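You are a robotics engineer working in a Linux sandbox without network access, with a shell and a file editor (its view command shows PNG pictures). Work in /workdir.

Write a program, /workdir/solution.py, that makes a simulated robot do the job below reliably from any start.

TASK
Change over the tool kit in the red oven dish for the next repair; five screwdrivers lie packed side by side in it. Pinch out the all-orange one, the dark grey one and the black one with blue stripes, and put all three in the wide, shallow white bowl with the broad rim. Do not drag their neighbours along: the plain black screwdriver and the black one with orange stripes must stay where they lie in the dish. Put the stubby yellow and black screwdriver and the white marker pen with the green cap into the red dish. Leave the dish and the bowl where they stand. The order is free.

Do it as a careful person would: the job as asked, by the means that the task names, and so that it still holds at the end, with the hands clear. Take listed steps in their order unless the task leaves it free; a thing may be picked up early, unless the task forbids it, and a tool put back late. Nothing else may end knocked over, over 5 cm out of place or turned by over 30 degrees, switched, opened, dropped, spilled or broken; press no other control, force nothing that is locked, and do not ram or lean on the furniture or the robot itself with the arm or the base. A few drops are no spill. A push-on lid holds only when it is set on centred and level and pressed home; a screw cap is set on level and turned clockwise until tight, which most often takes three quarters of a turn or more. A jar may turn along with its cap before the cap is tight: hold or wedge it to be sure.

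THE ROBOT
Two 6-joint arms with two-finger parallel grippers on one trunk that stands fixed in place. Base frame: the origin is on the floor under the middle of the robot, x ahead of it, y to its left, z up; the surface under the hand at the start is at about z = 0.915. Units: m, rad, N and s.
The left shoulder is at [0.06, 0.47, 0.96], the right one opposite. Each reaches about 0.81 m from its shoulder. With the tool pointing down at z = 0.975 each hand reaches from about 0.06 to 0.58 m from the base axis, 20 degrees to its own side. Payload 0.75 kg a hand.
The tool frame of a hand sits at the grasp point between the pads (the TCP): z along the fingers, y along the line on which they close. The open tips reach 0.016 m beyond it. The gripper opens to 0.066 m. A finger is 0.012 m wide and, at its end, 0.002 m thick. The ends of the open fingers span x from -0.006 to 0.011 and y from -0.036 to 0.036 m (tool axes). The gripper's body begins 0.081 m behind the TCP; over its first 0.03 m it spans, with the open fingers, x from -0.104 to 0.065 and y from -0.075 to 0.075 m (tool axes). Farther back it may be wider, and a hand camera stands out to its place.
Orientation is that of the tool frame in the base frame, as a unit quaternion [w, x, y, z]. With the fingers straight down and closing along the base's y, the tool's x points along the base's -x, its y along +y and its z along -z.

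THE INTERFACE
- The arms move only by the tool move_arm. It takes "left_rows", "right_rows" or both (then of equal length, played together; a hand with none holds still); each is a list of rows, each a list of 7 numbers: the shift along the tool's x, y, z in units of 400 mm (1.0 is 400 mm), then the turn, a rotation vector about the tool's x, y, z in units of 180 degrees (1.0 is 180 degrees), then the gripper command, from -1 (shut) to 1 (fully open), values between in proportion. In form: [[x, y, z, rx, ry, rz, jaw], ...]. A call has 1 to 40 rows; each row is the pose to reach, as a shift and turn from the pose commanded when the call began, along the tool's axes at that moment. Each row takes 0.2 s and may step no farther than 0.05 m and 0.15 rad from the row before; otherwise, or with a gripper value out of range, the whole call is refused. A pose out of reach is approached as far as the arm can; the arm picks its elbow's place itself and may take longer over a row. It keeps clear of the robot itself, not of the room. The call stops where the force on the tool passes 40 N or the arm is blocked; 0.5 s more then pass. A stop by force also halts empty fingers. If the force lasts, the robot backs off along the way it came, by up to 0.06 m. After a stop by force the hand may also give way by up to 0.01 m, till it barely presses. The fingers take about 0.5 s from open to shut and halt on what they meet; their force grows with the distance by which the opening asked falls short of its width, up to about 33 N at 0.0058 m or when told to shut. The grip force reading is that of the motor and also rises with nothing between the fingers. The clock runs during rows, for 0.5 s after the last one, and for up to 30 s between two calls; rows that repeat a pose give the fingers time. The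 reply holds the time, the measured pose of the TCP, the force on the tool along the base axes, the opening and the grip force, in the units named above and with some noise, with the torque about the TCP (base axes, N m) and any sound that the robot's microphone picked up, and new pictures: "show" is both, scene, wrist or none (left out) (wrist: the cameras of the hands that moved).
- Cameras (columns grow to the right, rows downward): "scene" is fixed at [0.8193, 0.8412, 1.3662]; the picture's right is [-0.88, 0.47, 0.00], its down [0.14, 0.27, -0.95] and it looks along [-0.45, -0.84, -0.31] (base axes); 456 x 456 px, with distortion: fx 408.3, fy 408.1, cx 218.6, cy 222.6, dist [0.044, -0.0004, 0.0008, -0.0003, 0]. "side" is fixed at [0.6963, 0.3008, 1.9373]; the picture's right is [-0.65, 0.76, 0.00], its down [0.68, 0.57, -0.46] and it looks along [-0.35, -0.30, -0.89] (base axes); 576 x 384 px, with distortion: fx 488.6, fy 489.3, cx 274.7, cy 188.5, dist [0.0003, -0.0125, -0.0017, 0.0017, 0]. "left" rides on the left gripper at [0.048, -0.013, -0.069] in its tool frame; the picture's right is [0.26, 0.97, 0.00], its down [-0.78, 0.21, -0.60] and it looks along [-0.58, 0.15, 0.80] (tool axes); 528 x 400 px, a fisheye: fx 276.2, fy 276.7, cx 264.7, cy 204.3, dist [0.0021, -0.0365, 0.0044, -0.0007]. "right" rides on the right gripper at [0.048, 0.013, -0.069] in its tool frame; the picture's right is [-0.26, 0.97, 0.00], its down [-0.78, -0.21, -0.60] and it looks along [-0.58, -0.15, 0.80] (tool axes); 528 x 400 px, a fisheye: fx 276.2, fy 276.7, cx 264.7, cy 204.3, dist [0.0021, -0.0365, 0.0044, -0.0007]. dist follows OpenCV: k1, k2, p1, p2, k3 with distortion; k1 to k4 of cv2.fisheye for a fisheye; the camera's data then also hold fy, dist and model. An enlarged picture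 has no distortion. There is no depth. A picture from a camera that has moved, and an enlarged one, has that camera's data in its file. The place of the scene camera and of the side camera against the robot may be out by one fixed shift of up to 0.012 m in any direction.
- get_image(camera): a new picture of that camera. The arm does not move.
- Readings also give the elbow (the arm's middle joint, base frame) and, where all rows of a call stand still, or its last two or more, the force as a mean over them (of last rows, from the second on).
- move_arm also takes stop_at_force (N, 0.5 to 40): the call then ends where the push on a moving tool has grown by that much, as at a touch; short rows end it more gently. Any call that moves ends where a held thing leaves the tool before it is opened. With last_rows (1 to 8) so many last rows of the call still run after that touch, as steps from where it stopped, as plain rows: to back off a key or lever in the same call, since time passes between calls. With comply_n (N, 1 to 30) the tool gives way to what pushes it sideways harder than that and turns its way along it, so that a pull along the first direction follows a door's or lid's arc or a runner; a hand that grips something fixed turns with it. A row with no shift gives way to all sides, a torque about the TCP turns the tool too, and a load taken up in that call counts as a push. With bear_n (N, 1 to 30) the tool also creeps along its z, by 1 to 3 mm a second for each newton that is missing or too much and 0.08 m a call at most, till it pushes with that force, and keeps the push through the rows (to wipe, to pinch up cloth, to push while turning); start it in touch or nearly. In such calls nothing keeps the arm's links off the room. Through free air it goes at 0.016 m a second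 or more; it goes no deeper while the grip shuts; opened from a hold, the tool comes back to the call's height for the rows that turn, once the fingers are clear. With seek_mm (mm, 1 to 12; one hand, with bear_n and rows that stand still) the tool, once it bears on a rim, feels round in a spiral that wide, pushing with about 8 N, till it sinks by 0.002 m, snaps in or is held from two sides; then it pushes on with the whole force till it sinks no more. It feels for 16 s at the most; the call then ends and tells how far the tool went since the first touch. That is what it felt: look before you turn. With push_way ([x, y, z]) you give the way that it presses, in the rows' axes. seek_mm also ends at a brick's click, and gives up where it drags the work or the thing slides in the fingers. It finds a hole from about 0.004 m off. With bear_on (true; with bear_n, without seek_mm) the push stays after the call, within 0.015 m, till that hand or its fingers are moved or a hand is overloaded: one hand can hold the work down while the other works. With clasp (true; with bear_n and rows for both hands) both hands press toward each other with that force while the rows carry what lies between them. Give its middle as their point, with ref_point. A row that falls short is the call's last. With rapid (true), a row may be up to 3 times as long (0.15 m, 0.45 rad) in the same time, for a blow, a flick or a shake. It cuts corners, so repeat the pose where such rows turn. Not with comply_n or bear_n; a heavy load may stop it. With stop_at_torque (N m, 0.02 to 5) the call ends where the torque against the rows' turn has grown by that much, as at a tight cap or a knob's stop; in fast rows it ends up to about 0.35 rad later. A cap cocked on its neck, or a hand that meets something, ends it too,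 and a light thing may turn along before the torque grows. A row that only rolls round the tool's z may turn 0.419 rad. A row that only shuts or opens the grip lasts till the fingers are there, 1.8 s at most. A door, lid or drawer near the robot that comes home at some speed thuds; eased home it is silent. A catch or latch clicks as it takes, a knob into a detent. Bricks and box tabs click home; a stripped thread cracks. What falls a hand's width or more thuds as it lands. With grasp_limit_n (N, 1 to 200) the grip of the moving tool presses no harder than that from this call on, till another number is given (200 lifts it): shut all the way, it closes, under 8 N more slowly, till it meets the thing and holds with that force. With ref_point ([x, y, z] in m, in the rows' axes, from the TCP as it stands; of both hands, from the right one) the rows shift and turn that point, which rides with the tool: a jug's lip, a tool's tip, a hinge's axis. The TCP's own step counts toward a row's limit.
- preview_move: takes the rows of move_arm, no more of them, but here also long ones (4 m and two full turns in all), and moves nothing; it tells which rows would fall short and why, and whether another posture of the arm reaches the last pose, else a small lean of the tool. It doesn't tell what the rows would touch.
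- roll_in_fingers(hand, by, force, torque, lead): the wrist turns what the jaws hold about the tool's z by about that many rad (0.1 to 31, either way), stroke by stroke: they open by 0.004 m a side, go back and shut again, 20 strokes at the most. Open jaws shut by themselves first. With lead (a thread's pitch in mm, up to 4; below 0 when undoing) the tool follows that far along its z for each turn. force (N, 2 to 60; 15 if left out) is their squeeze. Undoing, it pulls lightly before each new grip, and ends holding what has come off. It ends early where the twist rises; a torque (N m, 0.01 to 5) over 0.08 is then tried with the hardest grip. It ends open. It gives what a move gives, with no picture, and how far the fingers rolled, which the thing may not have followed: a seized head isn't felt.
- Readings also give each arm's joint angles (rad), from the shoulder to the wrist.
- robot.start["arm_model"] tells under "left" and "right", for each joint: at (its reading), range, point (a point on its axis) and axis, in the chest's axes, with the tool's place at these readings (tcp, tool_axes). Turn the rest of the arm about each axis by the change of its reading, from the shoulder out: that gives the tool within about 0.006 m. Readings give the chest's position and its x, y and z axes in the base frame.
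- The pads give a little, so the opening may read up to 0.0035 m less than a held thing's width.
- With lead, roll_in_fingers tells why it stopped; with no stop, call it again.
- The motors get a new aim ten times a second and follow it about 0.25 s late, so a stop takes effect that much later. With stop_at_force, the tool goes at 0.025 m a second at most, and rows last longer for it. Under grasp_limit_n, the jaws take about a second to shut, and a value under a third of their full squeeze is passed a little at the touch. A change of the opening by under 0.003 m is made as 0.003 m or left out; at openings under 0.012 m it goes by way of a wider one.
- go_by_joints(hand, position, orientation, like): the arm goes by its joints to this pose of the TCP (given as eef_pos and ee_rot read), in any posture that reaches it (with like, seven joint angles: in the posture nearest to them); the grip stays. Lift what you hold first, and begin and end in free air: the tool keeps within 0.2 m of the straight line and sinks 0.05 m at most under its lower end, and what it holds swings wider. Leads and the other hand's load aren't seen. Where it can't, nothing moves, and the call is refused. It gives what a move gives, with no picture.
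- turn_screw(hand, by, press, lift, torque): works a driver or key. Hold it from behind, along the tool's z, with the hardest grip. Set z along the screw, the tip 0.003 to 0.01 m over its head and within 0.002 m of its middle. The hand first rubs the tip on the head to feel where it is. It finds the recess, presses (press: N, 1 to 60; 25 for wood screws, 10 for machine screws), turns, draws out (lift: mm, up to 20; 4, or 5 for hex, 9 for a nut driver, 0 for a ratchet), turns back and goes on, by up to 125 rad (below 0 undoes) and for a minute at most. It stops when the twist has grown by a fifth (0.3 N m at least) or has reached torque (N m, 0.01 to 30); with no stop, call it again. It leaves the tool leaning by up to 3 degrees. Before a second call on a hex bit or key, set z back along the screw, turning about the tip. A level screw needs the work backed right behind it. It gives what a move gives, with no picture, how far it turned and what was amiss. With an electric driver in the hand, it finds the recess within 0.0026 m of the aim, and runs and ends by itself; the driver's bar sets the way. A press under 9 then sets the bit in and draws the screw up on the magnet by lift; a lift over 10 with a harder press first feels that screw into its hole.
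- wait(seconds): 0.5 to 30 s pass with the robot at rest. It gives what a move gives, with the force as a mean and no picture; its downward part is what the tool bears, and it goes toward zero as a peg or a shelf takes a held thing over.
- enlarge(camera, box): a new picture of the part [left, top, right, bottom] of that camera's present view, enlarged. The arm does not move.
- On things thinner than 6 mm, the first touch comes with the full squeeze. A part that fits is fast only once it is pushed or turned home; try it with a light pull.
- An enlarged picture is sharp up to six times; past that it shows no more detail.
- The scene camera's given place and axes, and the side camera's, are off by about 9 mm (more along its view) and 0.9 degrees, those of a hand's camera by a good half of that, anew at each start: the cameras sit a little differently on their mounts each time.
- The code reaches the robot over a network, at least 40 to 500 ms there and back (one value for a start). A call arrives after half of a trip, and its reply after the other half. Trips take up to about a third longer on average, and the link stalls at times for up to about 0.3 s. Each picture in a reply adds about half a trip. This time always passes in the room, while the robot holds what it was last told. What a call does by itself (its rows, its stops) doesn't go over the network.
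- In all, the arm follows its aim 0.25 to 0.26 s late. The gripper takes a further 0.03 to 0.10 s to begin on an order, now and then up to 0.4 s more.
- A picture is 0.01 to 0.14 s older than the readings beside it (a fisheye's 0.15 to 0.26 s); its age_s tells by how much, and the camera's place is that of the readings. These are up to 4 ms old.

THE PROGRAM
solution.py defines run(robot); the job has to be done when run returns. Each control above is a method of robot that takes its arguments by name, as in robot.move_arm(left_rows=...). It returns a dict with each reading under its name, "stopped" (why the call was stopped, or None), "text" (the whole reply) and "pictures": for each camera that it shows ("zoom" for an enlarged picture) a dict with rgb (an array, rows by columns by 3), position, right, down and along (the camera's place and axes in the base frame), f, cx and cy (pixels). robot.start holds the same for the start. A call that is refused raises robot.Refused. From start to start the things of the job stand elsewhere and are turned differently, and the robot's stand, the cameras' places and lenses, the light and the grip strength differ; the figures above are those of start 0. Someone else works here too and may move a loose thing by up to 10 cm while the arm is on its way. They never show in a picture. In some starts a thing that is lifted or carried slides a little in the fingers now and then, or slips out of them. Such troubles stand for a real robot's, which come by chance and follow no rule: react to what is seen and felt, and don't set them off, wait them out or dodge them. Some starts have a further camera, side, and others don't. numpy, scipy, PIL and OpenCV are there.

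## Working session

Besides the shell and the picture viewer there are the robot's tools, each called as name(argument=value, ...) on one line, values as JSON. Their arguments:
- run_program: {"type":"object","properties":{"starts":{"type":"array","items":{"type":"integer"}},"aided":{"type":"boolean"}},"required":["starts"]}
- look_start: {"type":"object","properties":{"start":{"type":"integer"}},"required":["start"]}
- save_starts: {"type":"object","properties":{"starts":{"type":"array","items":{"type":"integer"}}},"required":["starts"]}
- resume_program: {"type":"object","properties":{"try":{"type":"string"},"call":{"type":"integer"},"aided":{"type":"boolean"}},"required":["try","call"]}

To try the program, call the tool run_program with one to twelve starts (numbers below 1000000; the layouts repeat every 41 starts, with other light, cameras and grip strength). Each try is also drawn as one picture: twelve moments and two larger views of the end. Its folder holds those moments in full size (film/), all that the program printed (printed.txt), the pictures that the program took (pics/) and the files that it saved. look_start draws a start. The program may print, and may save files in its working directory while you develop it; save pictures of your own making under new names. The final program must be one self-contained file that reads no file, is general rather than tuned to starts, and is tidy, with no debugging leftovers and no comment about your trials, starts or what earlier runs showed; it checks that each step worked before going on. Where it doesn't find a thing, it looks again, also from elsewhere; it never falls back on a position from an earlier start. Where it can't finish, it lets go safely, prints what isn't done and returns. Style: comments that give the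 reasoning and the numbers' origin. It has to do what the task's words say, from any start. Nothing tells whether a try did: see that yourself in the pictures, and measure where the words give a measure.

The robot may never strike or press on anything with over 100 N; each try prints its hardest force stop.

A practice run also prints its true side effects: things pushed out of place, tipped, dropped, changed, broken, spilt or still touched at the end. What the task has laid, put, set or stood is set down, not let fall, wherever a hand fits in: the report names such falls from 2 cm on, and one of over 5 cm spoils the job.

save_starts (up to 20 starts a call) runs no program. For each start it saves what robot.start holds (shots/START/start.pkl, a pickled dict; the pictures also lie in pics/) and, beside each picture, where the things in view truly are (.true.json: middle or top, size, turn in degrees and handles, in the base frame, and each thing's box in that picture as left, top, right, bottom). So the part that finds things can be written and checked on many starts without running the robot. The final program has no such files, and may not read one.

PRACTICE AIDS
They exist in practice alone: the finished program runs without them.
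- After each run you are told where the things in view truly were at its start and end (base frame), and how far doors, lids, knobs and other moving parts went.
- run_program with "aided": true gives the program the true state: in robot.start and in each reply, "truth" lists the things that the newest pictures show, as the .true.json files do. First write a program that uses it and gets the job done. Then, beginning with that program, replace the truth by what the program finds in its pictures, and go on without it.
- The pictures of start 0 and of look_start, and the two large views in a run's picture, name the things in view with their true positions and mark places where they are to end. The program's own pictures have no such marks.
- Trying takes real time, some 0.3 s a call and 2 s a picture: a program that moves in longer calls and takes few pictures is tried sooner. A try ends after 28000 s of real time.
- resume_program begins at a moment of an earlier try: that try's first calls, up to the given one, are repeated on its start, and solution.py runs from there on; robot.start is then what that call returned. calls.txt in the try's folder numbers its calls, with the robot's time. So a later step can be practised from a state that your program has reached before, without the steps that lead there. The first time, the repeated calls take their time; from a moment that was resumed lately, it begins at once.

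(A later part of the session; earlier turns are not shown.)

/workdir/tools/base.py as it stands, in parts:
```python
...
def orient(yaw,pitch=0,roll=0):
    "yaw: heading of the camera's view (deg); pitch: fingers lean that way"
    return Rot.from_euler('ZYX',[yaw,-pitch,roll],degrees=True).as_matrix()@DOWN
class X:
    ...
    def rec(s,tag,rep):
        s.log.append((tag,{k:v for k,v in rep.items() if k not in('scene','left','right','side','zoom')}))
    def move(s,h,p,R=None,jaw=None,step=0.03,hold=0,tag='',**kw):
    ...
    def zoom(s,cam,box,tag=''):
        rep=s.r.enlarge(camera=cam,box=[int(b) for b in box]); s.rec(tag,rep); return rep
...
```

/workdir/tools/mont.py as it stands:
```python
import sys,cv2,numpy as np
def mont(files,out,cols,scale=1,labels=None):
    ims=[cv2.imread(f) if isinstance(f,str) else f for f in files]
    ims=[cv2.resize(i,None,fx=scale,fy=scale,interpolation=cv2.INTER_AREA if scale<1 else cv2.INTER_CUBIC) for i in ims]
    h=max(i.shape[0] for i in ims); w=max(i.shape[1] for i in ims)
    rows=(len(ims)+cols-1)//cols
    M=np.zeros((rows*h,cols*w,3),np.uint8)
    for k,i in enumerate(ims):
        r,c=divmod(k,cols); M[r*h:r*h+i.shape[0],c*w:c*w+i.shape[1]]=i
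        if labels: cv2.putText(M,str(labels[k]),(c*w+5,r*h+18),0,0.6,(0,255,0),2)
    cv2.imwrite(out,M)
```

View /workdir/view/a.png

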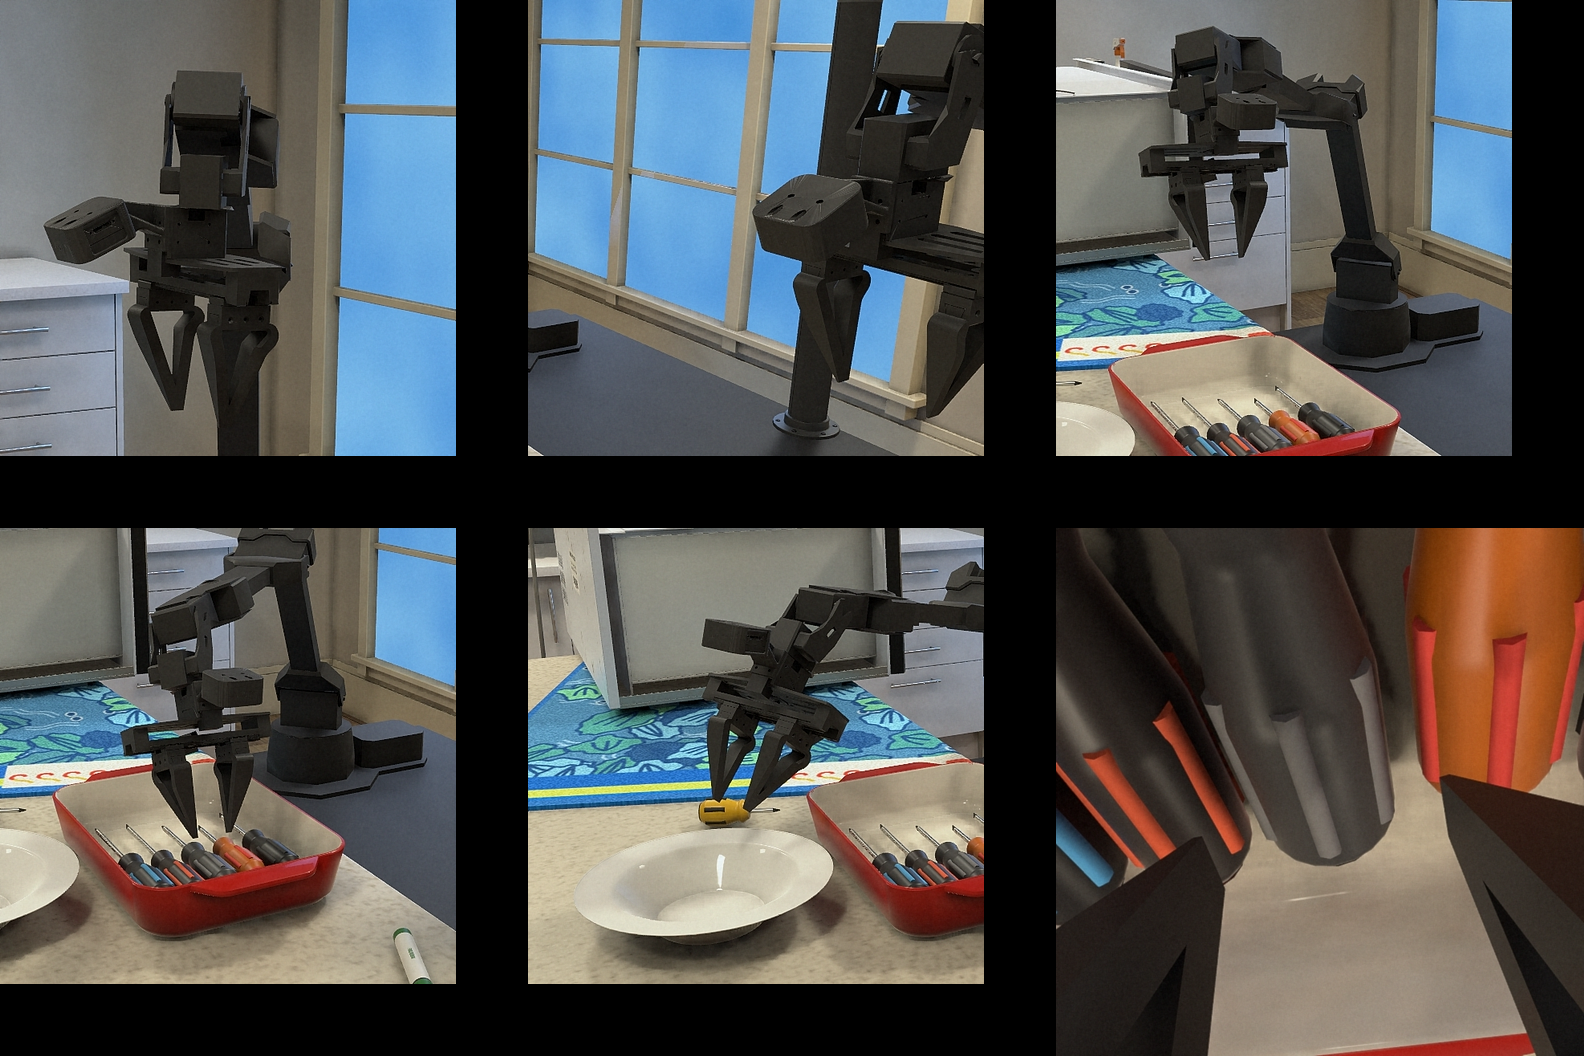

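View /workdir/view/b.png

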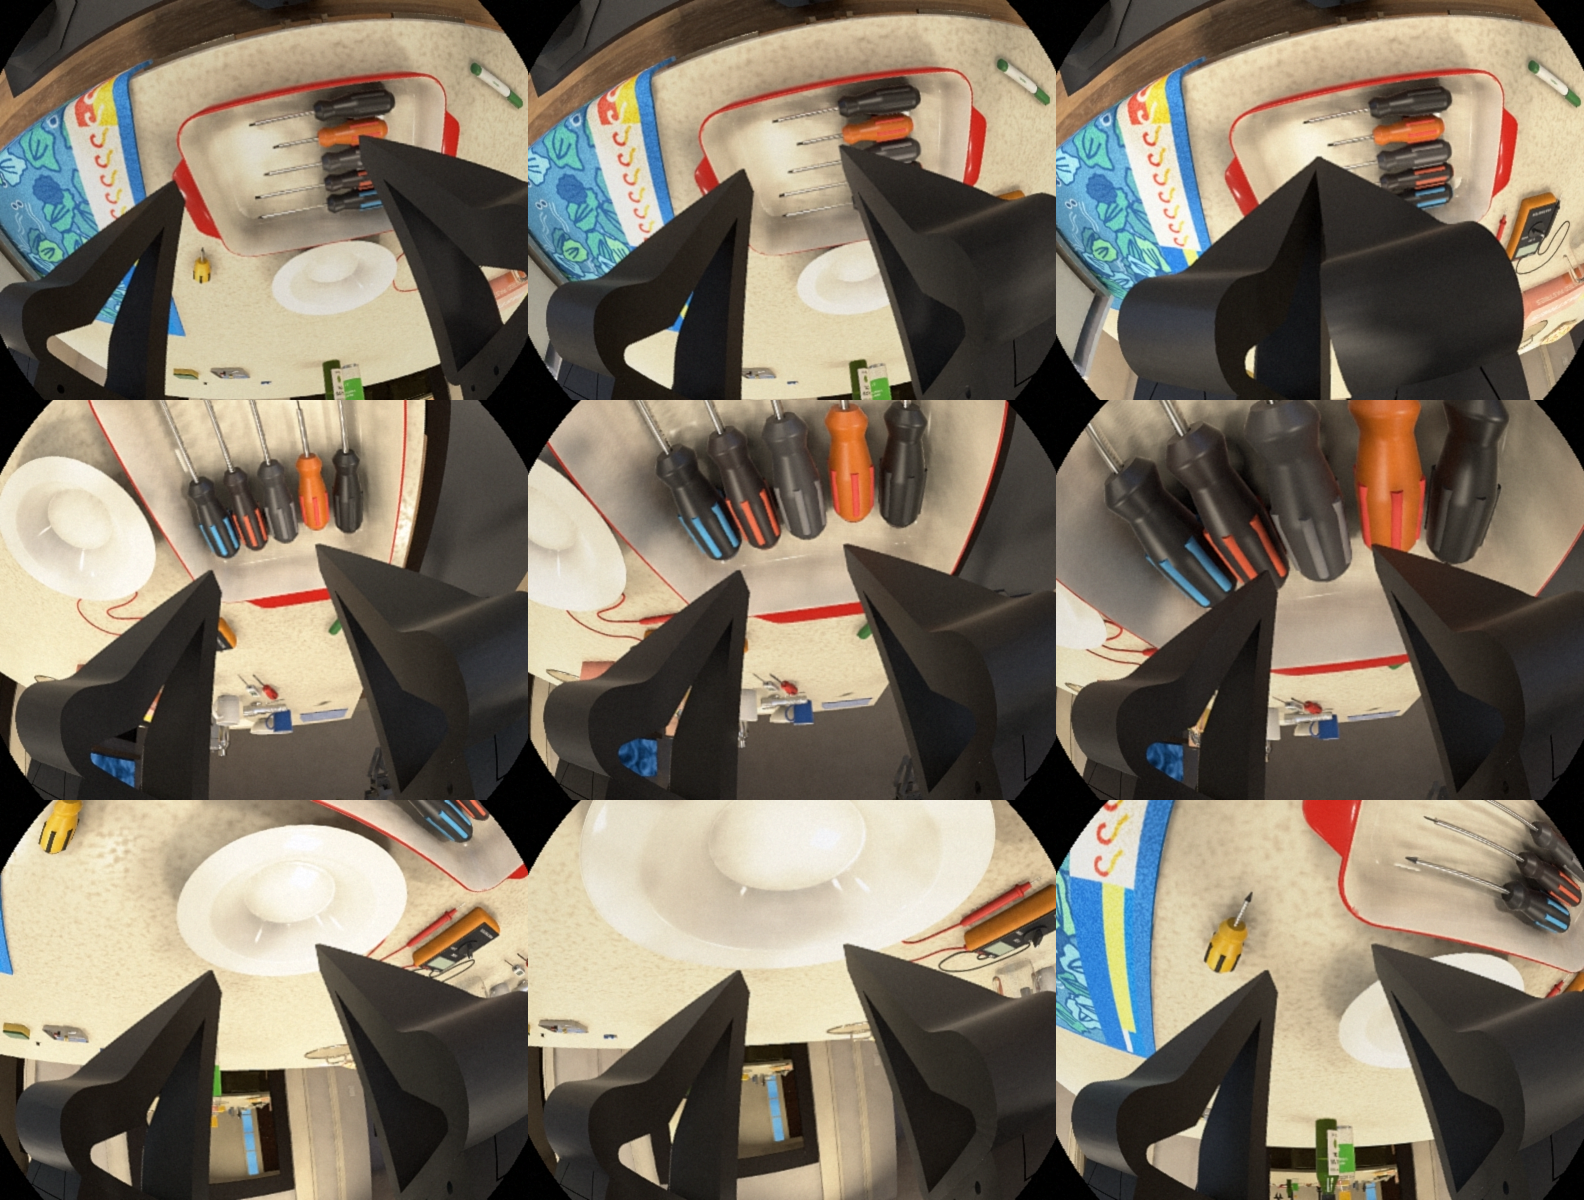

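```bash
cd /workdir; cat > tools/cam.py <<'E'
import numpy as np, cv2, json, pickle
from scipy.spatial.transform import Rotation as Rot
np.set_printoptions(precision=4,suppress=True,linewidth=160)
class Cam:
    def __init__(s,p):
        s.d=p; s.rgb=p.get('rgb'); s.t=np.array(p['position'],float)
        R=np.array([p['right'],p['down'],p['along']],float).T
        u,_,v=np.linalg.svd(R); s.R=u@v
        s.f=np.array([p['f'],p.get('fy',p['f'])]); s.c=np.array([p['cx'],p['cy']]); s.model=p.get('model'); s.k=np.array(p.get('dist',[0]*5),float)
    def moved(s,w,dt):
        c=Cam.__new__(Cam); c.__dict__=dict(s.__dict__); c.R=Rot.from_rotvec(w).as_matrix()@s.R; c.t=s.t+dt; return c
    def proj(s,P):
        Q=(np.asarray(P)-s.t)@s.R
        if s.model=='fisheye':
            r=np.hypot(Q[...,0],Q[...,1])+1e-12; th=np.arctan2(r,Q[...,2]); t2=th*th; k=s.k
            td=th*(1+t2*(k[0]+t2*(k[1]+t2*(k[2]+t2*k[3]))))
            td=np.where(th>1.3,10,td)
            return Q[...,:2]*(td/r)[...,None]*s.f+s.c
        z=np.maximum(Q[...,2],1e-3); x=Q[...,0]/z; y=Q[...,1]/z; r2=x*x+y*y; k=s.k
        g=1+r2*(k[0]+r2*(k[1]+r2*k[4])); g=np.where(r2>2,10,g)
        return np.stack([x*g+2*k[2]*x*y+k[3]*(r2+2*x*x),y*g+k[2]*(r2+2*y*y)+2*k[3]*x*y],-1)*s.f+s.c
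    def ray(s,uv):
        m=(np.asarray(uv,float)-s.c)/s.f
        if s.model=='fisheye':
            td=np.linalg.norm(m,axis=-1)+1e-12; th=td.copy(); k=s.k
            for _ in range(12):
                t2=th*th; th=td/(1+t2*(k[0]+t2*(k[1]+t2*(k[2]+t2*k[3]))))
            Q=np.concatenate([m*(np.sin(th)/td)[...,None],np.cos(th)[...,None]],-1)
        else:
            n=m.copy()
            for _ in range(8):
                r2=(n*n).sum(-1,keepdims=True); n=m/(1+r2*(s.k[0]+r2*s.k[1]))
            Q=np.concatenate([n,np.ones_like(n[...,:1])],-1); Q/=np.linalg.norm(Q,axis=-1,keepdims=True)
        return Q@s.R.T
    def onz(s,uv,z):
        r=s.ray(uv); return s.t+r*((z-s.t[2])/r[...,2])[...,None]
    def top(s,z,x0,x1,y0,y1,res,img=None):
        X,Y=np.meshgrid(np.arange(x0,x1,res),np.arange(y0,y1,res),indexing='ij')
        uv=s.proj(np.stack([X,Y,np.full_like(X,z)],-1)).astype(np.float32)
        return cv2.remap(s.rgb if img is None else img,uv[...,0],uv[...,1],cv2.INTER_LINEAR)
def loadpic(path):
    p=json.load(open(path+'.json')); p['rgb']=cv2.imread(path+'.png')[...,::-1].copy(); return Cam(p)
def save(n,rgb): cv2.imwrite(n,rgb[...,::-1])
E
python3 -c "
import sys; sys.path.insert(0,'tools')
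from cam import *
from mont import mont
p='runs/004_start0/pics/'
ims=[]
for f in ['000_side','000_right','008_right','011_right']:
    c=loadpic(p+f); im=c.top(0.975,0.27,0.59,-0.3,0.14,0.0006)
    for x in (0.32,0.54): im[int((x-0.27)/0.0006)]=(0,255,0)
    for y in (-0.23,0.07): im[:,int((y+0.3)/0.0006)]=(0,255,0)
    ims.append(im[...,::-1].copy())
mont(ims,'view/a.png',2)
"
```

```text
(no output)
```

View /workdir/view/a.png

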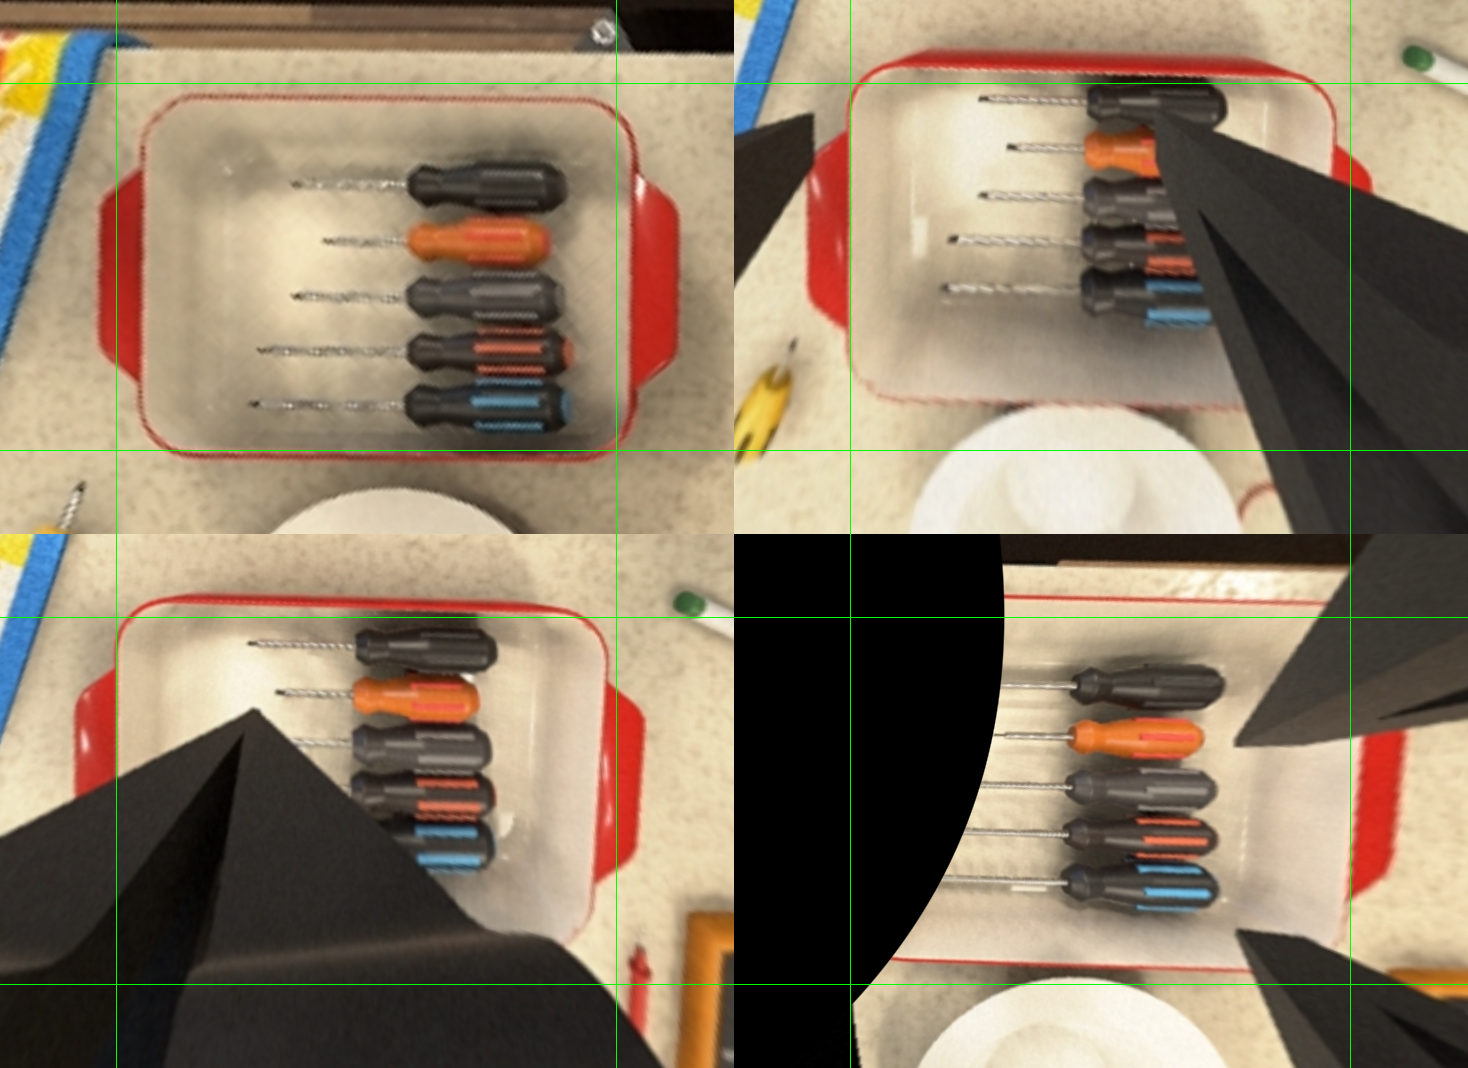

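```bash
cd /workdir; cat > tools/e2.py <<'E'
def run(robot):
    x=X(robot); x.rec('start',robot.start)
    T={t['name']:t for t in robot.start['truth']}
    D=np.array(T['oven dish']['centre']); B=np.array(T['pasta bowl']['centre']); S=np.array(T['stubby screwdriver']['centre']); P=np.array(T['marker pen']['centre'])
    def zoomon(cam,name,pad=4):
        p=robot.start['pictures'][cam]; t=T[name]; Q=np.array(t['centre'])-p['position']
        z=Q@p['along']; u=p['cx']+p['f']*(Q@p['right'])/z; v=p['cy']+p['f']*(Q@p['down'])/z; h=max(p['f']*t['size'][0]/z*0.55+pad,35)
        H,W=p['rgb'].shape[:2]
        try: x.zoom(cam,[max(0,u-h),max(0,v-h),min(W,u+h),min(H,v+h)],name)
        except robot.Refused as e: print(e)
    x.move('left',[0.3,0.47,1.16],orient(0))
    for n in ['oven dish','grey cross-head screwdriver','pasta bowl','marker pen','stubby screwdriver']: zoomon('side',n)
    for n in ['pasta bowl','oven dish']: zoomon('scene',n)
    def look(h,p,R,tag,jaw=1):
        x.move(h,p,R,jaw=jaw,tag=tag,hold=2,show='wrist')
    o=lambda dx,dy,z:[D[0]+dx,D[1]+dy,z]
    look('right',o(-0.06,-0.03,1.2),orient(0),'r')
    look('right',o(-0.04,-0.02,1.14),orient(0,5),'r')
    look('right',o(0,-0.12,1.16),orient(90,0),'r')
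    look('right',o(0,-0.12,1.12),orient(90,20),'r')
    look('right',o(0,-0.08,1.07),orient(90,40),'r')
    look('right',o(0,-0.02,1.01),orient(90,40),'r',0.1)
    look('right',o(0.07,-0.02,1.01),orient(90,40),'r',0.1)
    look('right',o(0.07,0.0,1.01),orient(90,30),'r',0.1)
    look('right',o(-0.033,0.0,1.01),orient(90,30),'r',0.1)
    look('right',o(0,-0.1,1.1),orient(60,20),'r',1)
    look('right',o(0.02,-0.12,1.1),orient(30,30),'r',1)
    d=B[:2]-[0.06,-0.47]; a=np.degrees(np.arctan2(d[1],d[0])); d/=np.linalg.norm(d)
    look('right',[*(B[:2]-0.17*d),1.1],orient(a,20),'rb')
    look('right',[*(B[:2]-0.09*d),1.02],orient(a,35),'rb')
    d=S[:2]-[0.06,-0.47]; a=np.degrees(np.arctan2(d[1],d[0])); d/=np.linalg.norm(d)
    look('right',[*(S[:2]-0.06*d),1.03],orient(a,25),'rs')
    x.move('right',[0.3,-0.4,1.16],orient(0))
    look('left',[P[0]-0.05,P[1],1.12],orient(0),'lp')
    look('left',[P[0]-0.02,P[1],1.01],orient(0),'lp')
    look('left',o(0,0.2,1.14),orient(-90,10),'l')
    look('left',o(-0.02,0.16,1.08),orient(-90,25),'l')
    look('left',o(-0.08,0.15,1.14),orient(-45,10),'l')
    x.save()
E
cat tools/base.py tools/e2.py > solution.py
```

```text
(no output)
```

run_program(starts=[0,1,2,3], aided=true)

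```text
start 0: the program ran to its end; ended at 42 s after 28 calls; force stops 0; side effects: none; picture: runs/005_start0/film.png
truly, at the start (base frame, m): grey cross-head screwdriver middle [0.432, -0.07, 0.936], turned -90.0 degrees; pasta bowl middle [0.67, -0.08, 0.937], turned -90.0 degrees; black and blue cross-head screwdriver middle [0.5, -0.08, 0.937], turned -90.0 degrees; orange flat screwdriver middle [0.397, -0.065, 0.935], turned -90.0 degrees; stubby screwdriver middle [0.589, -0.304, 0.931], turned 156.0 degrees; oven dish middle [0.43, -0.08, 0.945], turned -90.0 degrees; marker pen middle [0.357, 0.218, 0.924], turned 66.0 degrees; plain black flat screwdriver middle [0.362, -0.07, 0.936], turned -90.0 degrees; black and orange flat screwdriver middle [0.466, -0.078, 0.935], turned -90.0 degrees; long cross-head screwdriver middle [0.578, 0.563, 0.928], turned -87.0 degrees; probe thermometer middle [0.625, 0.555, 0.923], turned -90.0 degrees
truly, at the end (base frame, m): grey cross-head screwdriver middle [0.432, -0.07, 0.936], turned -90.0 degrees; pasta bowl middle [0.67, -0.08, 0.937], turned -90.0 degrees; black and blue cross-head screwdriver middle [0.5, -0.08, 0.937], turned -90.0 degrees; orange flat screwdriver middle [0.397, -0.065, 0.935], turned -90.0 degrees; stubby screwdriver middle [0.589, -0.304, 0.931], turned 156.0 degrees; oven dish middle [0.43, -0.08, 0.945], turned -90.0 degrees; marker pen middle [0.357, 0.218, 0.924], turned 66.0 degrees; plain black flat screwdriver middle [0.362, -0.07, 0.936], turned -90.0 degrees; black and orange flat screwdriver middle [0.466, -0.078, 0.935], turned -90.0 degrees; multimeter dial middle [0.629, 0.22, 0.95], turned to -60.0 degrees (shut -60.0, open 60.0); red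 probe middle [0.639, 0.145, 0.921], turned -180.0 degrees; multimeter middle [0.65, 0.22, 0.93], turned -90.0 degrees; centre left drawer middle [0.487, 0.182, 0.752], slid to 0.0 (shut 0.0, open 0.42); black probe middle [0.639, 0.295, 0.921], turned 180.0 degrees
truly, parts that move: centre right drawer slides from 0 (shut) to 420 (open) mm: 0 at the start, 0 to 0 on the way, 0 at the end; multimeter dial turns from -60 (shut) to 60 (open) degrees: -60 at the start, -60 to -60 on the way, -60 at the end; centre left drawer slides from 0 (shut) to 420 (open) mm: 0 at the start, 0 to 0 on the way, 0 at the end
0.3572 -0.108   1.1532] err mm [-32.8  -8.   13.2] deg [0.46 2.02 0.02] F [-7.5, -9.1, -7.4] open 0.066 0.0 None
r right t 7.1 pos [ 0.42   -0.1801  1.1468] err mm [-10.   19.9 -13.2] deg [ -0.57   0.24 -16.01] F [-4.7, -2.6, -9.1] open 0.066 0.1 None
r right t 8.9 pos [ 0.4319 -0.2014  1.1189] err mm [ 1.9 -1.4 -1.1] deg [0.2 0.  0. ] F [19.1, 12.0, 11.1] open 0.066 0.1 None
r right t 10.6 pos [ 0.4303 -0.1604  1.0702] err mm [ 0.3 -0.4  0.2] deg [-0.13  0.07  0.28] F [17.6, 9.1, 5.5] open 0.066 0.0 None
r right t 12.2 pos [ 0.4287 -0.1029  1.0271] err mm [-1.3 -2.9 17.1] deg [ 0.53 -1.51 -0.12] F [-2.5, -3.2, 2.5] open 0.036 0.1 None
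r right t 13.9 pos [ 0.497  -0.0981  1.0048] err mm [-3.   1.9 -5.2] deg [0.38 0.43 0.24] F [-19.8, -9.4, -5.1] open 0.036 0.0 None
r right t 15.3 pos [ 0.5029 -0.0821  1.01  ] err mm [ 2.9 -2.1  0. ] deg [-0.    0.05 -0.82] F [-23.6, -16.1, -8.9] open 0.036 0.0 None
r right t 17.2 pos [ 0.3997 -0.0784  0.9946] err mm [  2.7   1.6 -15.4] deg [-1.18  1.05  0.45] F [16.8, 13.6, 3.1] open 0.036 0.0 None
r right t 19.2 pos [ 0.4271 -0.1786  1.0989] err mm [-2.9  1.4 -1.1] deg [0.35 0.49 0.32] F [-1.9, -0.6, -9.4] open 0.066 0.1 None
r right t 21.2 pos [ 0.4515 -0.2022  1.105 ] err mm [ 1.5 -2.2  5. ] deg [ 0.15 -0.53 -0.49] F [15.8, 11.0, 8.8] open 0.066 0.0 None
rb right t 22.9 pos [ 0.5205 -0.1729  1.1125] err mm [-6.3 -1.3 12.5] deg [ 0.91 -0.88 -0.03] F [-23.8, -14.2, -15.8] open 0.066 0.2 None
rb right t 24.9 pos [ 0.596  -0.1272  1.023 ] err mm [1.8 1.3 3. ] deg [-0.18 -0.11  0.11] F [-3.3, -2.0, 3.6] open 0.066 0.1 None
rs right t 27.4 pos [ 0.5352 -0.3212  1.0143] err mm [  3.4   0.8 -15.7] deg [0.   1.29 0.3 ] F [18.0, 7.4, 3.2] open 0.066 0.0 None
 right t 30.0 pos [ 0.2964 -0.4006  1.1601] err mm [-3.6 -0.6  0.1] deg [-0.11 -0.46  0.11] F [-0.1, 1.1, -9.0] open 0.066 0.2 None
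lp left t 32.8 pos [0.3054 0.2191 1.1199] err mm [-1.6  1.1 -0.1] deg [ 0.57  0.   -0.11] F [-9.9, 11.8, -10.2] open 0.066 0.0 None
lp left t 34.7 pos [0.3393 0.2142 1.0155] err mm [ 2.3 -3.8  5.5] deg [-0.57 -0.8   0.34] F [1.4, -3.2, 7.2] open 0.066 0.0 None
l left t 38.1 pos [0.4274 0.1248 1.1273] err mm [ -2.6   4.8 -12.7] deg [0.99 0.75 3.92] F [-8.6, 6.5, -4.4] open 0.066 0.0 None
l left t 39.8 pos [0.4146 0.0783 1.0628] err mm [  4.6  -1.7 -17.2] deg [ 1.41  1.5  -0.33] F [21.5, -17.5, 8.1] open 0.066 0.0 None
l left t 42.3 pos [0.3421 0.0746 1.1565] err mm [-7.9  4.6 16.5] deg [-1.89 -1.4  -0.22] F [-9.8, 16.3, -12.8] open 0.066 0.0 None

start 1: the program ran to its end; ended at 46 s after 28 calls; force stops 0; side effects: none; picture: runs/005_start1/film.png
truly, at the start (base frame, m): grey cross-head screwdriver middle [0.382, -0.02, 0.936], turned -90.0 degrees; pasta bowl middle [0.62, -0.03, 0.937], turned -90.0 degrees; black and blue cross-head screwdriver middle [0.45, -0.03, 0.937], turned -90.0 degrees; orange flat screwdriver middle [0.347, -0.015, 0.935], turned -90.0 degrees; stubby screwdriver middle [0.547, -0.272, 0.931], turned -163.0 degrees; oven dish middle [0.38, -0.03, 0.945], turned -90.0 degrees; marker pen middle [0.377, 0.315, 0.924], turned 47.0 degrees; plain black flat screwdriver middle [0.312, -0.02, 0.936], turned -90.0 degrees; black and orange flat screwdriver middle [0.416, -0.028, 0.935], turned -90.0 degrees; multimeter dial middle [0.579, 0.27, 0.95], turned to -60.0 degrees (shut -60.0, open 60.0); red probe middle [0.589, 0.195, 0.921], turned -180.0 degrees; multimeter middle [0.6, 0.27, 0.93], turned -90.0 degrees; centre right drawer middle [0.437, -0.191, 0.752], slid to 0.0 (shut 0.0, open 0.42)
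truly, at the end (base frame, m): grey cross-head screwdriver middle [0.382, -0.02, 0.936], turned -90.0 degrees; pasta bowl middle [0.62, -0.03, 0.937], turned -90.0 degrees; black and blue cross-head screwdriver middle [0.45, -0.03, 0.937], turned -90.0 degrees; orange flat screwdriver middle [0.347, -0.015, 0.935], turned -90.0 degrees; stubby screwdriver middle [0.547, -0.272, 0.931], turned -163.0 degrees; oven dish middle [0.38, -0.03, 0.945], turned -90.0 degrees; marker pen middle [0.377, 0.315, 0.924], turned 47.0 degrees; plain black flat screwdriver middle [0.312, -0.02, 0.936], turned -90.0 degrees; black and orange flat screwdriver middle [0.416, -0.028, 0.935], turned -90.0 degrees; multimeter dial middle [0.579, 0.27, 0.95], turned to -60.0 degrees (shut -60.0, open 60.0); red probe middle [0.589, 0.195, 0.921], turned -180.0 degrees; multimeter middle [0.6, 0.27, 0.93], turned -90.0 degrees; black probe middle [0.589, 0.345, 0.921], turned 180.0 degrees
truly, parts that move: multimeter dial turns from -60 (shut) to 60 (open) degrees: -60 at the start, -60 to -60 on the way, -60 at the end; centre right drawer slides from 0 (shut) to 420 (open) mm: 0 at the start, 0 to 0 on the way, 0 at the end; centre left drawer slides from 0 (shut) to 420 (open) mm: 0 at the start, 0 to 0 on the way, 0 at the end
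.1691] err mm [-46.  -40.9  29.1] deg [0.45 3.97 0.25] F [-11.2, -16.8, -14.3] open 0.0659 0.1 None
r right t 10.0 pos [ 0.3829 -0.1478  1.1509] err mm [ 2.9  2.2 -9.1] deg [-0.65  0.49 -0.16] F [12.3, 12.7, 11.7] open 0.0659 0.1 None
r right t 11.9 pos [ 0.3821 -0.1505  1.116 ] err mm [ 2.1 -0.5 -4. ] deg [-0.8   0.65  0.03] F [15.8, 13.3, 8.8] open 0.0659 0.1 None
r right t 13.7 pos [ 0.3802 -0.1089  1.0709] err mm [0.2 1.1 0.9] deg [ 0.28 -0.08 -0.03] F [14.9, 11.3, 4.1] open 0.0659 0.0 None
r right t 15.5 pos [ 0.3779 -0.0535  1.0227] err mm [-2.1 -3.5 12.7] deg [ 0.71 -0.87  0.03] F [-11.6, -10.6, -2.3] open 0.0359 0.1 None
r right t 17.2 pos [ 0.45   -0.0484  1.0103] err mm [0.  1.6 0.3] deg [ 0.56 -0.21  0.1 ] F [-14.6, -10.7, -2.6] open 0.0359 0.1 None
r right t 18.6 pos [ 0.4521 -0.0295  1.0107] err mm [2.1 0.5 0.7] deg [-0.34  0.06 -0.23] F [-17.9, -17.4, -6.3] open 0.0359 0.1 None
r right t 20.5 pos [ 0.3465 -0.0293  0.9931] err mm [ -0.5   0.7 -16.9] deg [-1.26  1.1  -0.04] F [14.3, 14.6, 1.9] open 0.0359 0.1 None
r right t 23.0 pos [ 0.3773 -0.1299  1.0997] err mm [-2.7  0.1 -0.3] deg [0.19 0.25 0.53] F [-0.5, 1.1, -8.1] open 0.0659 0.1 None
r right t 25.0 pos [ 0.4024 -0.1509  1.1031] err mm [ 2.4 -0.9  3.1] deg [ 0.07 -0.33 -0.37] F [13.3, 13.4, 6.9] open 0.0659 0.0 None
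rb right t 26.7 pos [ 0.4824 -0.1377  1.1142] err mm [-3.9 -2.7 14.2] deg [ 1.15 -1.06 -0.1 ] F [-18.4, -14.2, -12.9] open 0.0659 0.1 None
rb right t 28.7 pos [ 0.5496 -0.0843  1.0245] err mm [0.4 1.3 4.5] deg [ 0.51 -0.05 -0.07] F [1.2, 2.0, 6.8] open 0.0659 0.1 None
rs right t 31.4 pos [ 0.4964 -0.2916  1.0141] err mm [  5.    3.  -15.9] deg [-0.49  1.39  0.14] F [14.5, 7.0, 0.1] open 0.0659 0.2 None
 right t 33.8 pos [ 0.2966 -0.4004  1.161 ] err mm [-3.4 -0.4  1. ] deg [ 0.23 -0.23  0.46] F [1.6, 1.2, -5.8] open 0.0659 0.0 None
lp left t 36.0 pos [0.3244 0.3162 1.1224] err mm [-2.6  1.2  2.4] deg [ 0.23 -0.11  0.  ] F [-11.4, 8.9, -9.9] open 0.0659 0.1 None
lp left t 37.9 pos [0.3598 0.3118 1.0139] err mm [ 2.8 -3.2  3.9] deg [-0.23 -0.92  0.11] F [2.6, -1.7, 7.0] open 0.0659 0.1 None
l left t 41.8 pos [0.3818 0.173  1.1334] err mm [ 1.8  3.  -6.6] deg [0.51 0.6  0.35] F [-17.3, 14.0, -15.6] open 0.0659 0.1 None
l left t 43.4 pos [0.3641 0.1281 1.0687] err mm [  4.1  -1.9 -11.3] deg [1.33 1.02 0.11] F [16.3, -13.1, 7.2] open 0.0659 0.1 None
l left t 45.9 pos [0.2924 0.1248 1.1507] err mm [-7.6  4.8 10.7] deg [-1.3  -1.29 -0.66] F [-8.8, 16.9, -15.5] open 0.0659 0.0 None

start 2: the program ran to its end; ended at 45 s after 28 calls; force stops 0; side effects: none; picture: runs/005_start2/film.png
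truly, at the start (base frame, m): grey cross-head screwdriver middle [0.382, -0.07, 0.936], turned -90.0 degrees; pasta bowl middle [0.63, -0.078, 0.937], turned 173.0 degrees; black and blue cross-head screwdriver middle [0.45, -0.08, 0.937], turned -90.0 degrees; orange flat screwdriver middle [0.347, -0.065, 0.935], turned -90.0 degrees; stubby screwdriver middle [0.625, -0.257, 0.931], turned 42.0 degrees; oven dish middle [0.38, -0.08, 0.945], turned -90.0 degrees; marker pen middle [0.399, 0.136, 0.924], turned 171.0 degrees; plain black flat screwdriver middle [0.312, -0.07, 0.936], turned -90.0 degrees; black and orange flat screwdriver middle [0.416, -0.078, 0.935], turned -90.0 degrees; long cross-head screwdriver middle [0.528, 0.563, 0.928], turned -87.0 degrees; probe thermometer middle [0.575, 0.555, 0.923], turned -90.0 degrees; multimeter dial middle [0.579, 0.22, 0.95], turned to -60.0 degrees (shut -60.0, open 60.0)
truly, at the end (base frame, m): grey cross-head screwdriver middle [0.382, -0.07, 0.936], turned -90.0 degrees; pasta bowl middle [0.63, -0.078, 0.937], turned 173.0 degrees; black and blue cross-head screwdriver middle [0.45, -0.08, 0.937], turned -90.0 degrees; orange flat screwdriver middle [0.347, -0.065, 0.935], turned -90.0 degrees; stubby screwdriver middle [0.625, -0.257, 0.931], turned 42.0 degrees; oven dish middle [0.38, -0.08, 0.945], turned -90.0 degrees; marker pen middle [0.399, 0.136, 0.924], turned 171.0 degrees; plain black flat screwdriver middle [0.312, -0.07, 0.936], turned -90.0 degrees; black and orange flat screwdriver middle [0.416, -0.078, 0.935], turned -90.0 degrees; multimeter dial middle [0.579, 0.22, 0.95], turned to -60.0 degrees (shut -60.0, open 60.0); red probe middle [0.589, 0.145, 0.921], turned -180.0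 degrees; multimeter middle [0.6, 0.22, 0.93], turned -90.0 degrees; black probe middle [0.589, 0.295, 0.921], turned 180.0 degrees
truly, parts that move: multimeter dial turns from -60 (shut) to 60 (open) degrees: -60 at the start, -60 to -60 on the way, -60 at the end
42  -0.0998  1.1427] err mm [2.  0.2 2.7] deg [ 0.36 -0.04 -0.33] F [2.9, 4.4, 8.6] open 0.0661 0.0 None
r right t 8.4 pos [ 0.3846 -0.1976  1.1466] err mm [  4.6   2.4 -13.4] deg [-1.22  0.89 -0.16] F [3.1, 4.2, -1.9] open 0.0661 0.1 None
r right t 10.3 pos [ 0.3805 -0.2002  1.1221] err mm [ 0.5 -0.2  2.1] deg [0.19 0.09 0.43] F [14.8, 10.5, 9.7] open 0.0661 0.1 None
r right t 12.0 pos [ 0.3795 -0.1601  1.0704] err mm [-0.5 -0.1  0.4] deg [0.02 0.12 0.13] F [13.8, 8.3, 5.5] open 0.0661 0.0 None
r right t 13.6 pos [ 0.3799 -0.1031  1.0231] err mm [-0.1 -3.1 13.1] deg [ 0.82 -1.28 -0.04] F [-1.6, -2.5, 2.9] open 0.036 0.1 None
r right t 15.3 pos [ 0.447  -0.0981  1.0053] err mm [-3.   1.9 -4.7] deg [-0.05  0.52 -0.24] F [-17.0, -8.5, -3.8] open 0.036 0.0 None
r right t 16.7 pos [ 0.4529 -0.0821  1.0099] err mm [ 2.9 -2.1 -0.1] deg [ 0.18 -0.25 -0.32] F [-19.2, -13.3, -6.7] open 0.036 0.0 None
r right t 18.6 pos [ 0.3504 -0.0775  0.9984] err mm [  3.4   2.5 -11.6] deg [-1.08  0.92 -0.  ] F [8.2, 6.6, -2.4] open 0.036 0.1 None
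r right t 20.6 pos [ 0.3771 -0.1795  1.0983] err mm [-2.9  0.5 -1.7] deg [-0.06  0.26  0.35] F [-1.9, -0.6, -9.7] open 0.0661 0.1 None
r right t 22.7 pos [ 0.4011 -0.2012  1.1055] err mm [ 1.1 -1.2  5.5] deg [0.49 0.02 0.  ] F [12.8, 10.5, 7.8] open 0.0661 0.0 None
rb right t 24.6 pos [ 0.4848 -0.1766  1.1098] err mm [-5.1 -2.3  9.8] deg [ 0.66 -1.03 -0.2 ] F [-17.7, -12.1, -12.5] open 0.0661 0.0 None
rb right t 26.6 pos [ 0.5574 -0.1279  1.0251] err mm [1.6 1.1 5.1] deg [ 0.18 -0.3   0.03] F [4.0, 2.9, 6.6] open 0.0661 0.0 None
rs right t 28.9 pos [ 0.5723 -0.2767  1.0092] err mm [  3.4   1.5 -20.8] deg [-0.45  1.68  0.21] F [19.1, 8.9, 1.5] open 0.0661 0.1 None
 right t 31.9 pos [ 0.2977 -0.4004  1.1646] err mm [-2.3 -0.4  4.6] deg [ 0.23 -1.38  0.34] F [8.8, 3.3, 6.4] open 0.0661 0.0 None
lp left t 35.4 pos [0.3486 0.1372 1.1173] err mm [-0.4  1.2 -2.7] deg [ 0.34 -0.34 -0.23] F [-14.3, 18.1, -15.0] open 0.0661 0.1 None
lp left t 37.2 pos [0.3784 0.134  1.0144] err mm [-0.6 -2.   4.4] deg [ 0.23 -0.57 -0.11] F [2.4, -3.4, 6.1] open 0.0661 0.1 None
l left t 41.1 pos [0.3812 0.1204 1.1365] err mm [ 1.2  0.4 -3.5] deg [0.1  0.49 0.04] F [-18.7, 18.1, -17.5] open 0.0661 0.1 None
l left t 42.7 pos [0.3659 0.0785 1.0644] err mm [  5.9  -1.5 -15.6] deg [1.51 1.07 0.34] F [15.7, -16.0, 6.8] open 0.0661 0.1 None
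l left t 45.2 pos [0.2936 0.0756 1.1537] err mm [-6.4  5.6 13.7] deg [-1.52 -1.05  0.04] F [-8.2, 15.6, -12.3] open 0.0661 0.1 None

start 3: the program ran to its end; ended at 53 s after 28 calls; force stops 0; side effects: none; picture: runs/005_start3/film.png
truly, at the start (base frame, m): grey cross-head screwdriver middle [0.432, -0.07, 0.936], turned -90.0 degrees; pasta bowl middle [0.67, -0.08, 0.937], turned -90.0 degrees; black and blue cross-head screwdriver middle [0.5, -0.08, 0.937], turned -90.0 degrees; orange flat screwdriver middle [0.397, -0.065, 0.935], turned -90.0 degrees; stubby screwdriver middle [0.672, -0.263, 0.931], turned -46.0 degrees; oven dish middle [0.43, -0.08, 0.945], turned -90.0 degrees; marker pen middle [0.336, 0.26, 0.924], turned -156.0 degrees; plain black flat screwdriver middle [0.362, -0.07, 0.936], turned -90.0 degrees; black and orange flat screwdriver middle [0.466, -0.078, 0.935], turned -90.0 degrees; multimeter dial middle [0.629, 0.22, 0.95], turned to -60.0 degrees (shut -60.0, open 60.0)
truly, at the end (base frame, m): grey cross-head screwdriver middle [0.432, -0.07, 0.936], turned -90.0 degrees; pasta bowl middle [0.67, -0.08, 0.937], turned -90.0 degrees; black and blue cross-head screwdriver middle [0.5, -0.08, 0.937], turned -90.0 degrees; orange flat screwdriver middle [0.397, -0.065, 0.935], turned -90.0 degrees; stubby screwdriver middle [0.672, -0.263, 0.931], turned -46.0 degrees; oven dish middle [0.43, -0.08, 0.945], turned -90.0 degrees; marker pen middle [0.336, 0.26, 0.924], turned -156.0 degrees; plain black flat screwdriver middle [0.362, -0.07, 0.936], turned -90.0 degrees; black and orange flat screwdriver middle [0.466, -0.078, 0.935], turned -90.0 degrees; multimeter dial middle [0.629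, 0.22, 0.95], turned to -60.0 degrees (shut -60.0, open 60.0); red probe middle [0.639, 0.145, 0.921], turned -180.0 degrees; multimeter middle [0.65, 0.22, 0.93], turned -90.0 degrees; centre left drawer middle [0.487, 0.182, 0.752], slid to 0.0 (shut 0.0, open 0.42); black probe middle [0.639, 0.295, 0.921], turned 180.0 degrees
truly, parts that move: multimeter dial turns from -60 (shut) to 60 (open) degrees: -60 at the start, -60 to -60 on the way, -60 at the end; centre right drawer slides from 0 (shut) to 420 (open) mm: 0 at the start, 0 to 0 on the way, 0 at the end; centre left drawer slides from 0 (shut) to 420 (open) mm: 0 at the start, 0 to 0 on the way, 0 at the end
 err mm [-33.7  -5.4  14.8] deg [0.68 1.1  0.14] F [-7.7, -8.6, -10.1] open 0.0659 0.0 None
r right t 12.5 pos [ 0.4205 -0.1885  1.1564] err mm [-9.5 11.5 -3.6] deg [  0.65  -0.32 -13.07] F [-15.8, -10.9, -16.5] open 0.0659 0.1 None
r right t 14.6 pos [ 0.4314 -0.2011  1.108 ] err mm [  1.4  -1.1 -12. ] deg [-1.2   1.88  0.08] F [13.9, 9.0, 5.6] open 0.0659 0.0 None
r right t 16.8 pos [ 0.4301 -0.1601  1.0697] err mm [ 0.1 -0.1 -0.3] deg [-0.13 -0.03  0.08] F [15.9, 8.5, 3.6] open 0.0659 0.1 None
r right t 18.7 pos [ 0.4294 -0.102   1.028 ] err mm [-0.6 -2.  18. ] deg [ 0.89 -1.77  0.13] F [1.1, -1.0, 6.0] open 0.0358 0.1 None
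r right t 20.6 pos [ 0.4969 -0.0983  1.0052] err mm [-3.1  1.7 -4.8] deg [0.1  0.35 0.21] F [-19.2, -9.0, -3.9] open 0.0358 0.0 None
r right t 22.4 pos [ 0.5032 -0.0825  1.0092] err mm [ 3.2 -2.5 -0.8] deg [-0.24  0.09 -0.65] F [-18.7, -13.1, -6.3] open 0.0358 0.0 None
r right t 24.5 pos [ 0.3995 -0.0791  0.9958] err mm [  2.5   0.9 -14.2] deg [-1.26  1.17  0.31] F [16.2, 12.4, 2.3] open 0.0358 0.0 None
r right t 26.8 pos [ 0.4271 -0.1797  1.0975] err mm [-2.9  0.3 -2.5] deg [0.21 0.28 0.27] F [-0.7, 0.1, -8.1] open 0.0659 0.0 None
r right t 29.1 pos [ 0.4513 -0.2014  1.1048] err mm [ 1.3 -1.4  4.8] deg [ 0.56 -0.45 -0.24] F [15.4, 9.2, 7.1] open 0.0659 0.1 None
rb right t 31.1 pos [ 0.5216 -0.1724  1.1128] err mm [-5.2 -0.8 12.8] deg [ 0.83 -1.02 -0.05] F [-21.2, -11.9, -13.4] open 0.0659 0.2 None
rb right t 33.4 pos [ 0.5951 -0.1277  1.0227] err mm [0.9 0.8 2.7] deg [ 0.03 -0.05  0.17] F [0.4, 2.0, 6.0] open 0.0659 0.0 None
rs right t 35.9 pos [ 0.6163 -0.281   1.0048] err mm [  1.1   1.2 -25.2] deg [-0.58  1.99  0.01] F [11.5, 4.5, -3.1] open 0.0659 0.1 None
 right t 39.4 pos [ 0.2985 -0.3997  1.167 ] err mm [-1.5  0.3  7. ] deg [ 0.34 -1.72  0.  ] F [8.4, 3.2, 4.8] open 0.0659 0.0 None
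lp left t 42.2 pos [0.2824 0.2625 1.1214] err mm [-3.6  2.5  1.4] deg [ 0.46 -0.34  0.11] F [-6.9, 9.1, -7.0] open 0.0659 0.0 None
lp left t 44.3 pos [0.3177 0.2561 1.0144] err mm [ 1.7 -3.9  4.4] deg [-0.23 -0.57  0.11] F [-0.4, -1.8, 6.3] open 0.0659 0.0 None
l left t 48.1 pos [0.4267 0.1246 1.1289] err mm [ -3.3   4.6 -11.1] deg [0.59 0.6  3.12] F [-9.3, 7.0, -4.7] open 0.0659 0.2 None
l left t 50.1 pos [0.4143 0.0797 1.0629] err mm [  4.3  -0.3 -17.1] deg [1.43 1.47 0.26] F [19.7, -15.3, 8.7] open 0.0659 0.1 None
l left t 52.8 pos [0.3445 0.0746 1.1553] err mm [-5.5  4.6 15.3] deg [-1.57 -1.53 -0.19] F [-13.0, 19.8, -17.3] open 0.0659 0.1 None
```

```bash
cd /workdir; ls runs; ls runs/*start1/pics | grep png | tr '\n' ' '
```

```text
004_start0
005_start0
005_start1
005_start2
005_start3
000_left.png 000_right.png 000_scene.png 000_side.png 002_zoom.png 003_zoom.png 004_zoom.png 005_zoom.png 006_zoom.png 007_zoom.png 008_zoom.png 009_right.png 011_right.png 012_right.png 013_right.png 015_right.png 016_right.png 017_right.png 019_right.png 020_right.png 021_right.png 023_right.png 024_right.png 025_right.png 027_right.png 030_left.png 031_left.png 032_left.png 034_left.png 035_left.png 
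```

```bash
cd /workdir; python3 -c "
import sys; sys.path.insert(0,'tools')
from mont import mont
mont(['runs/005_start2/pics/'+f+'.png' for f in ['003_zoom','004_zoom','005_zoom','006_zoom','007_zoom','008_zoom']],'view/a.png',3,0.9)
import glob
mont(sorted(glob.glob('runs/005_start2/pics/0[0-9][0-9]_right.png'))[4:]+sorted(glob.glob('runs/005_start2/pics/0[0-9][0-9]_left.png'))[1:],'view/b.png',4,0.75)
"
```

```text
(no output)
```

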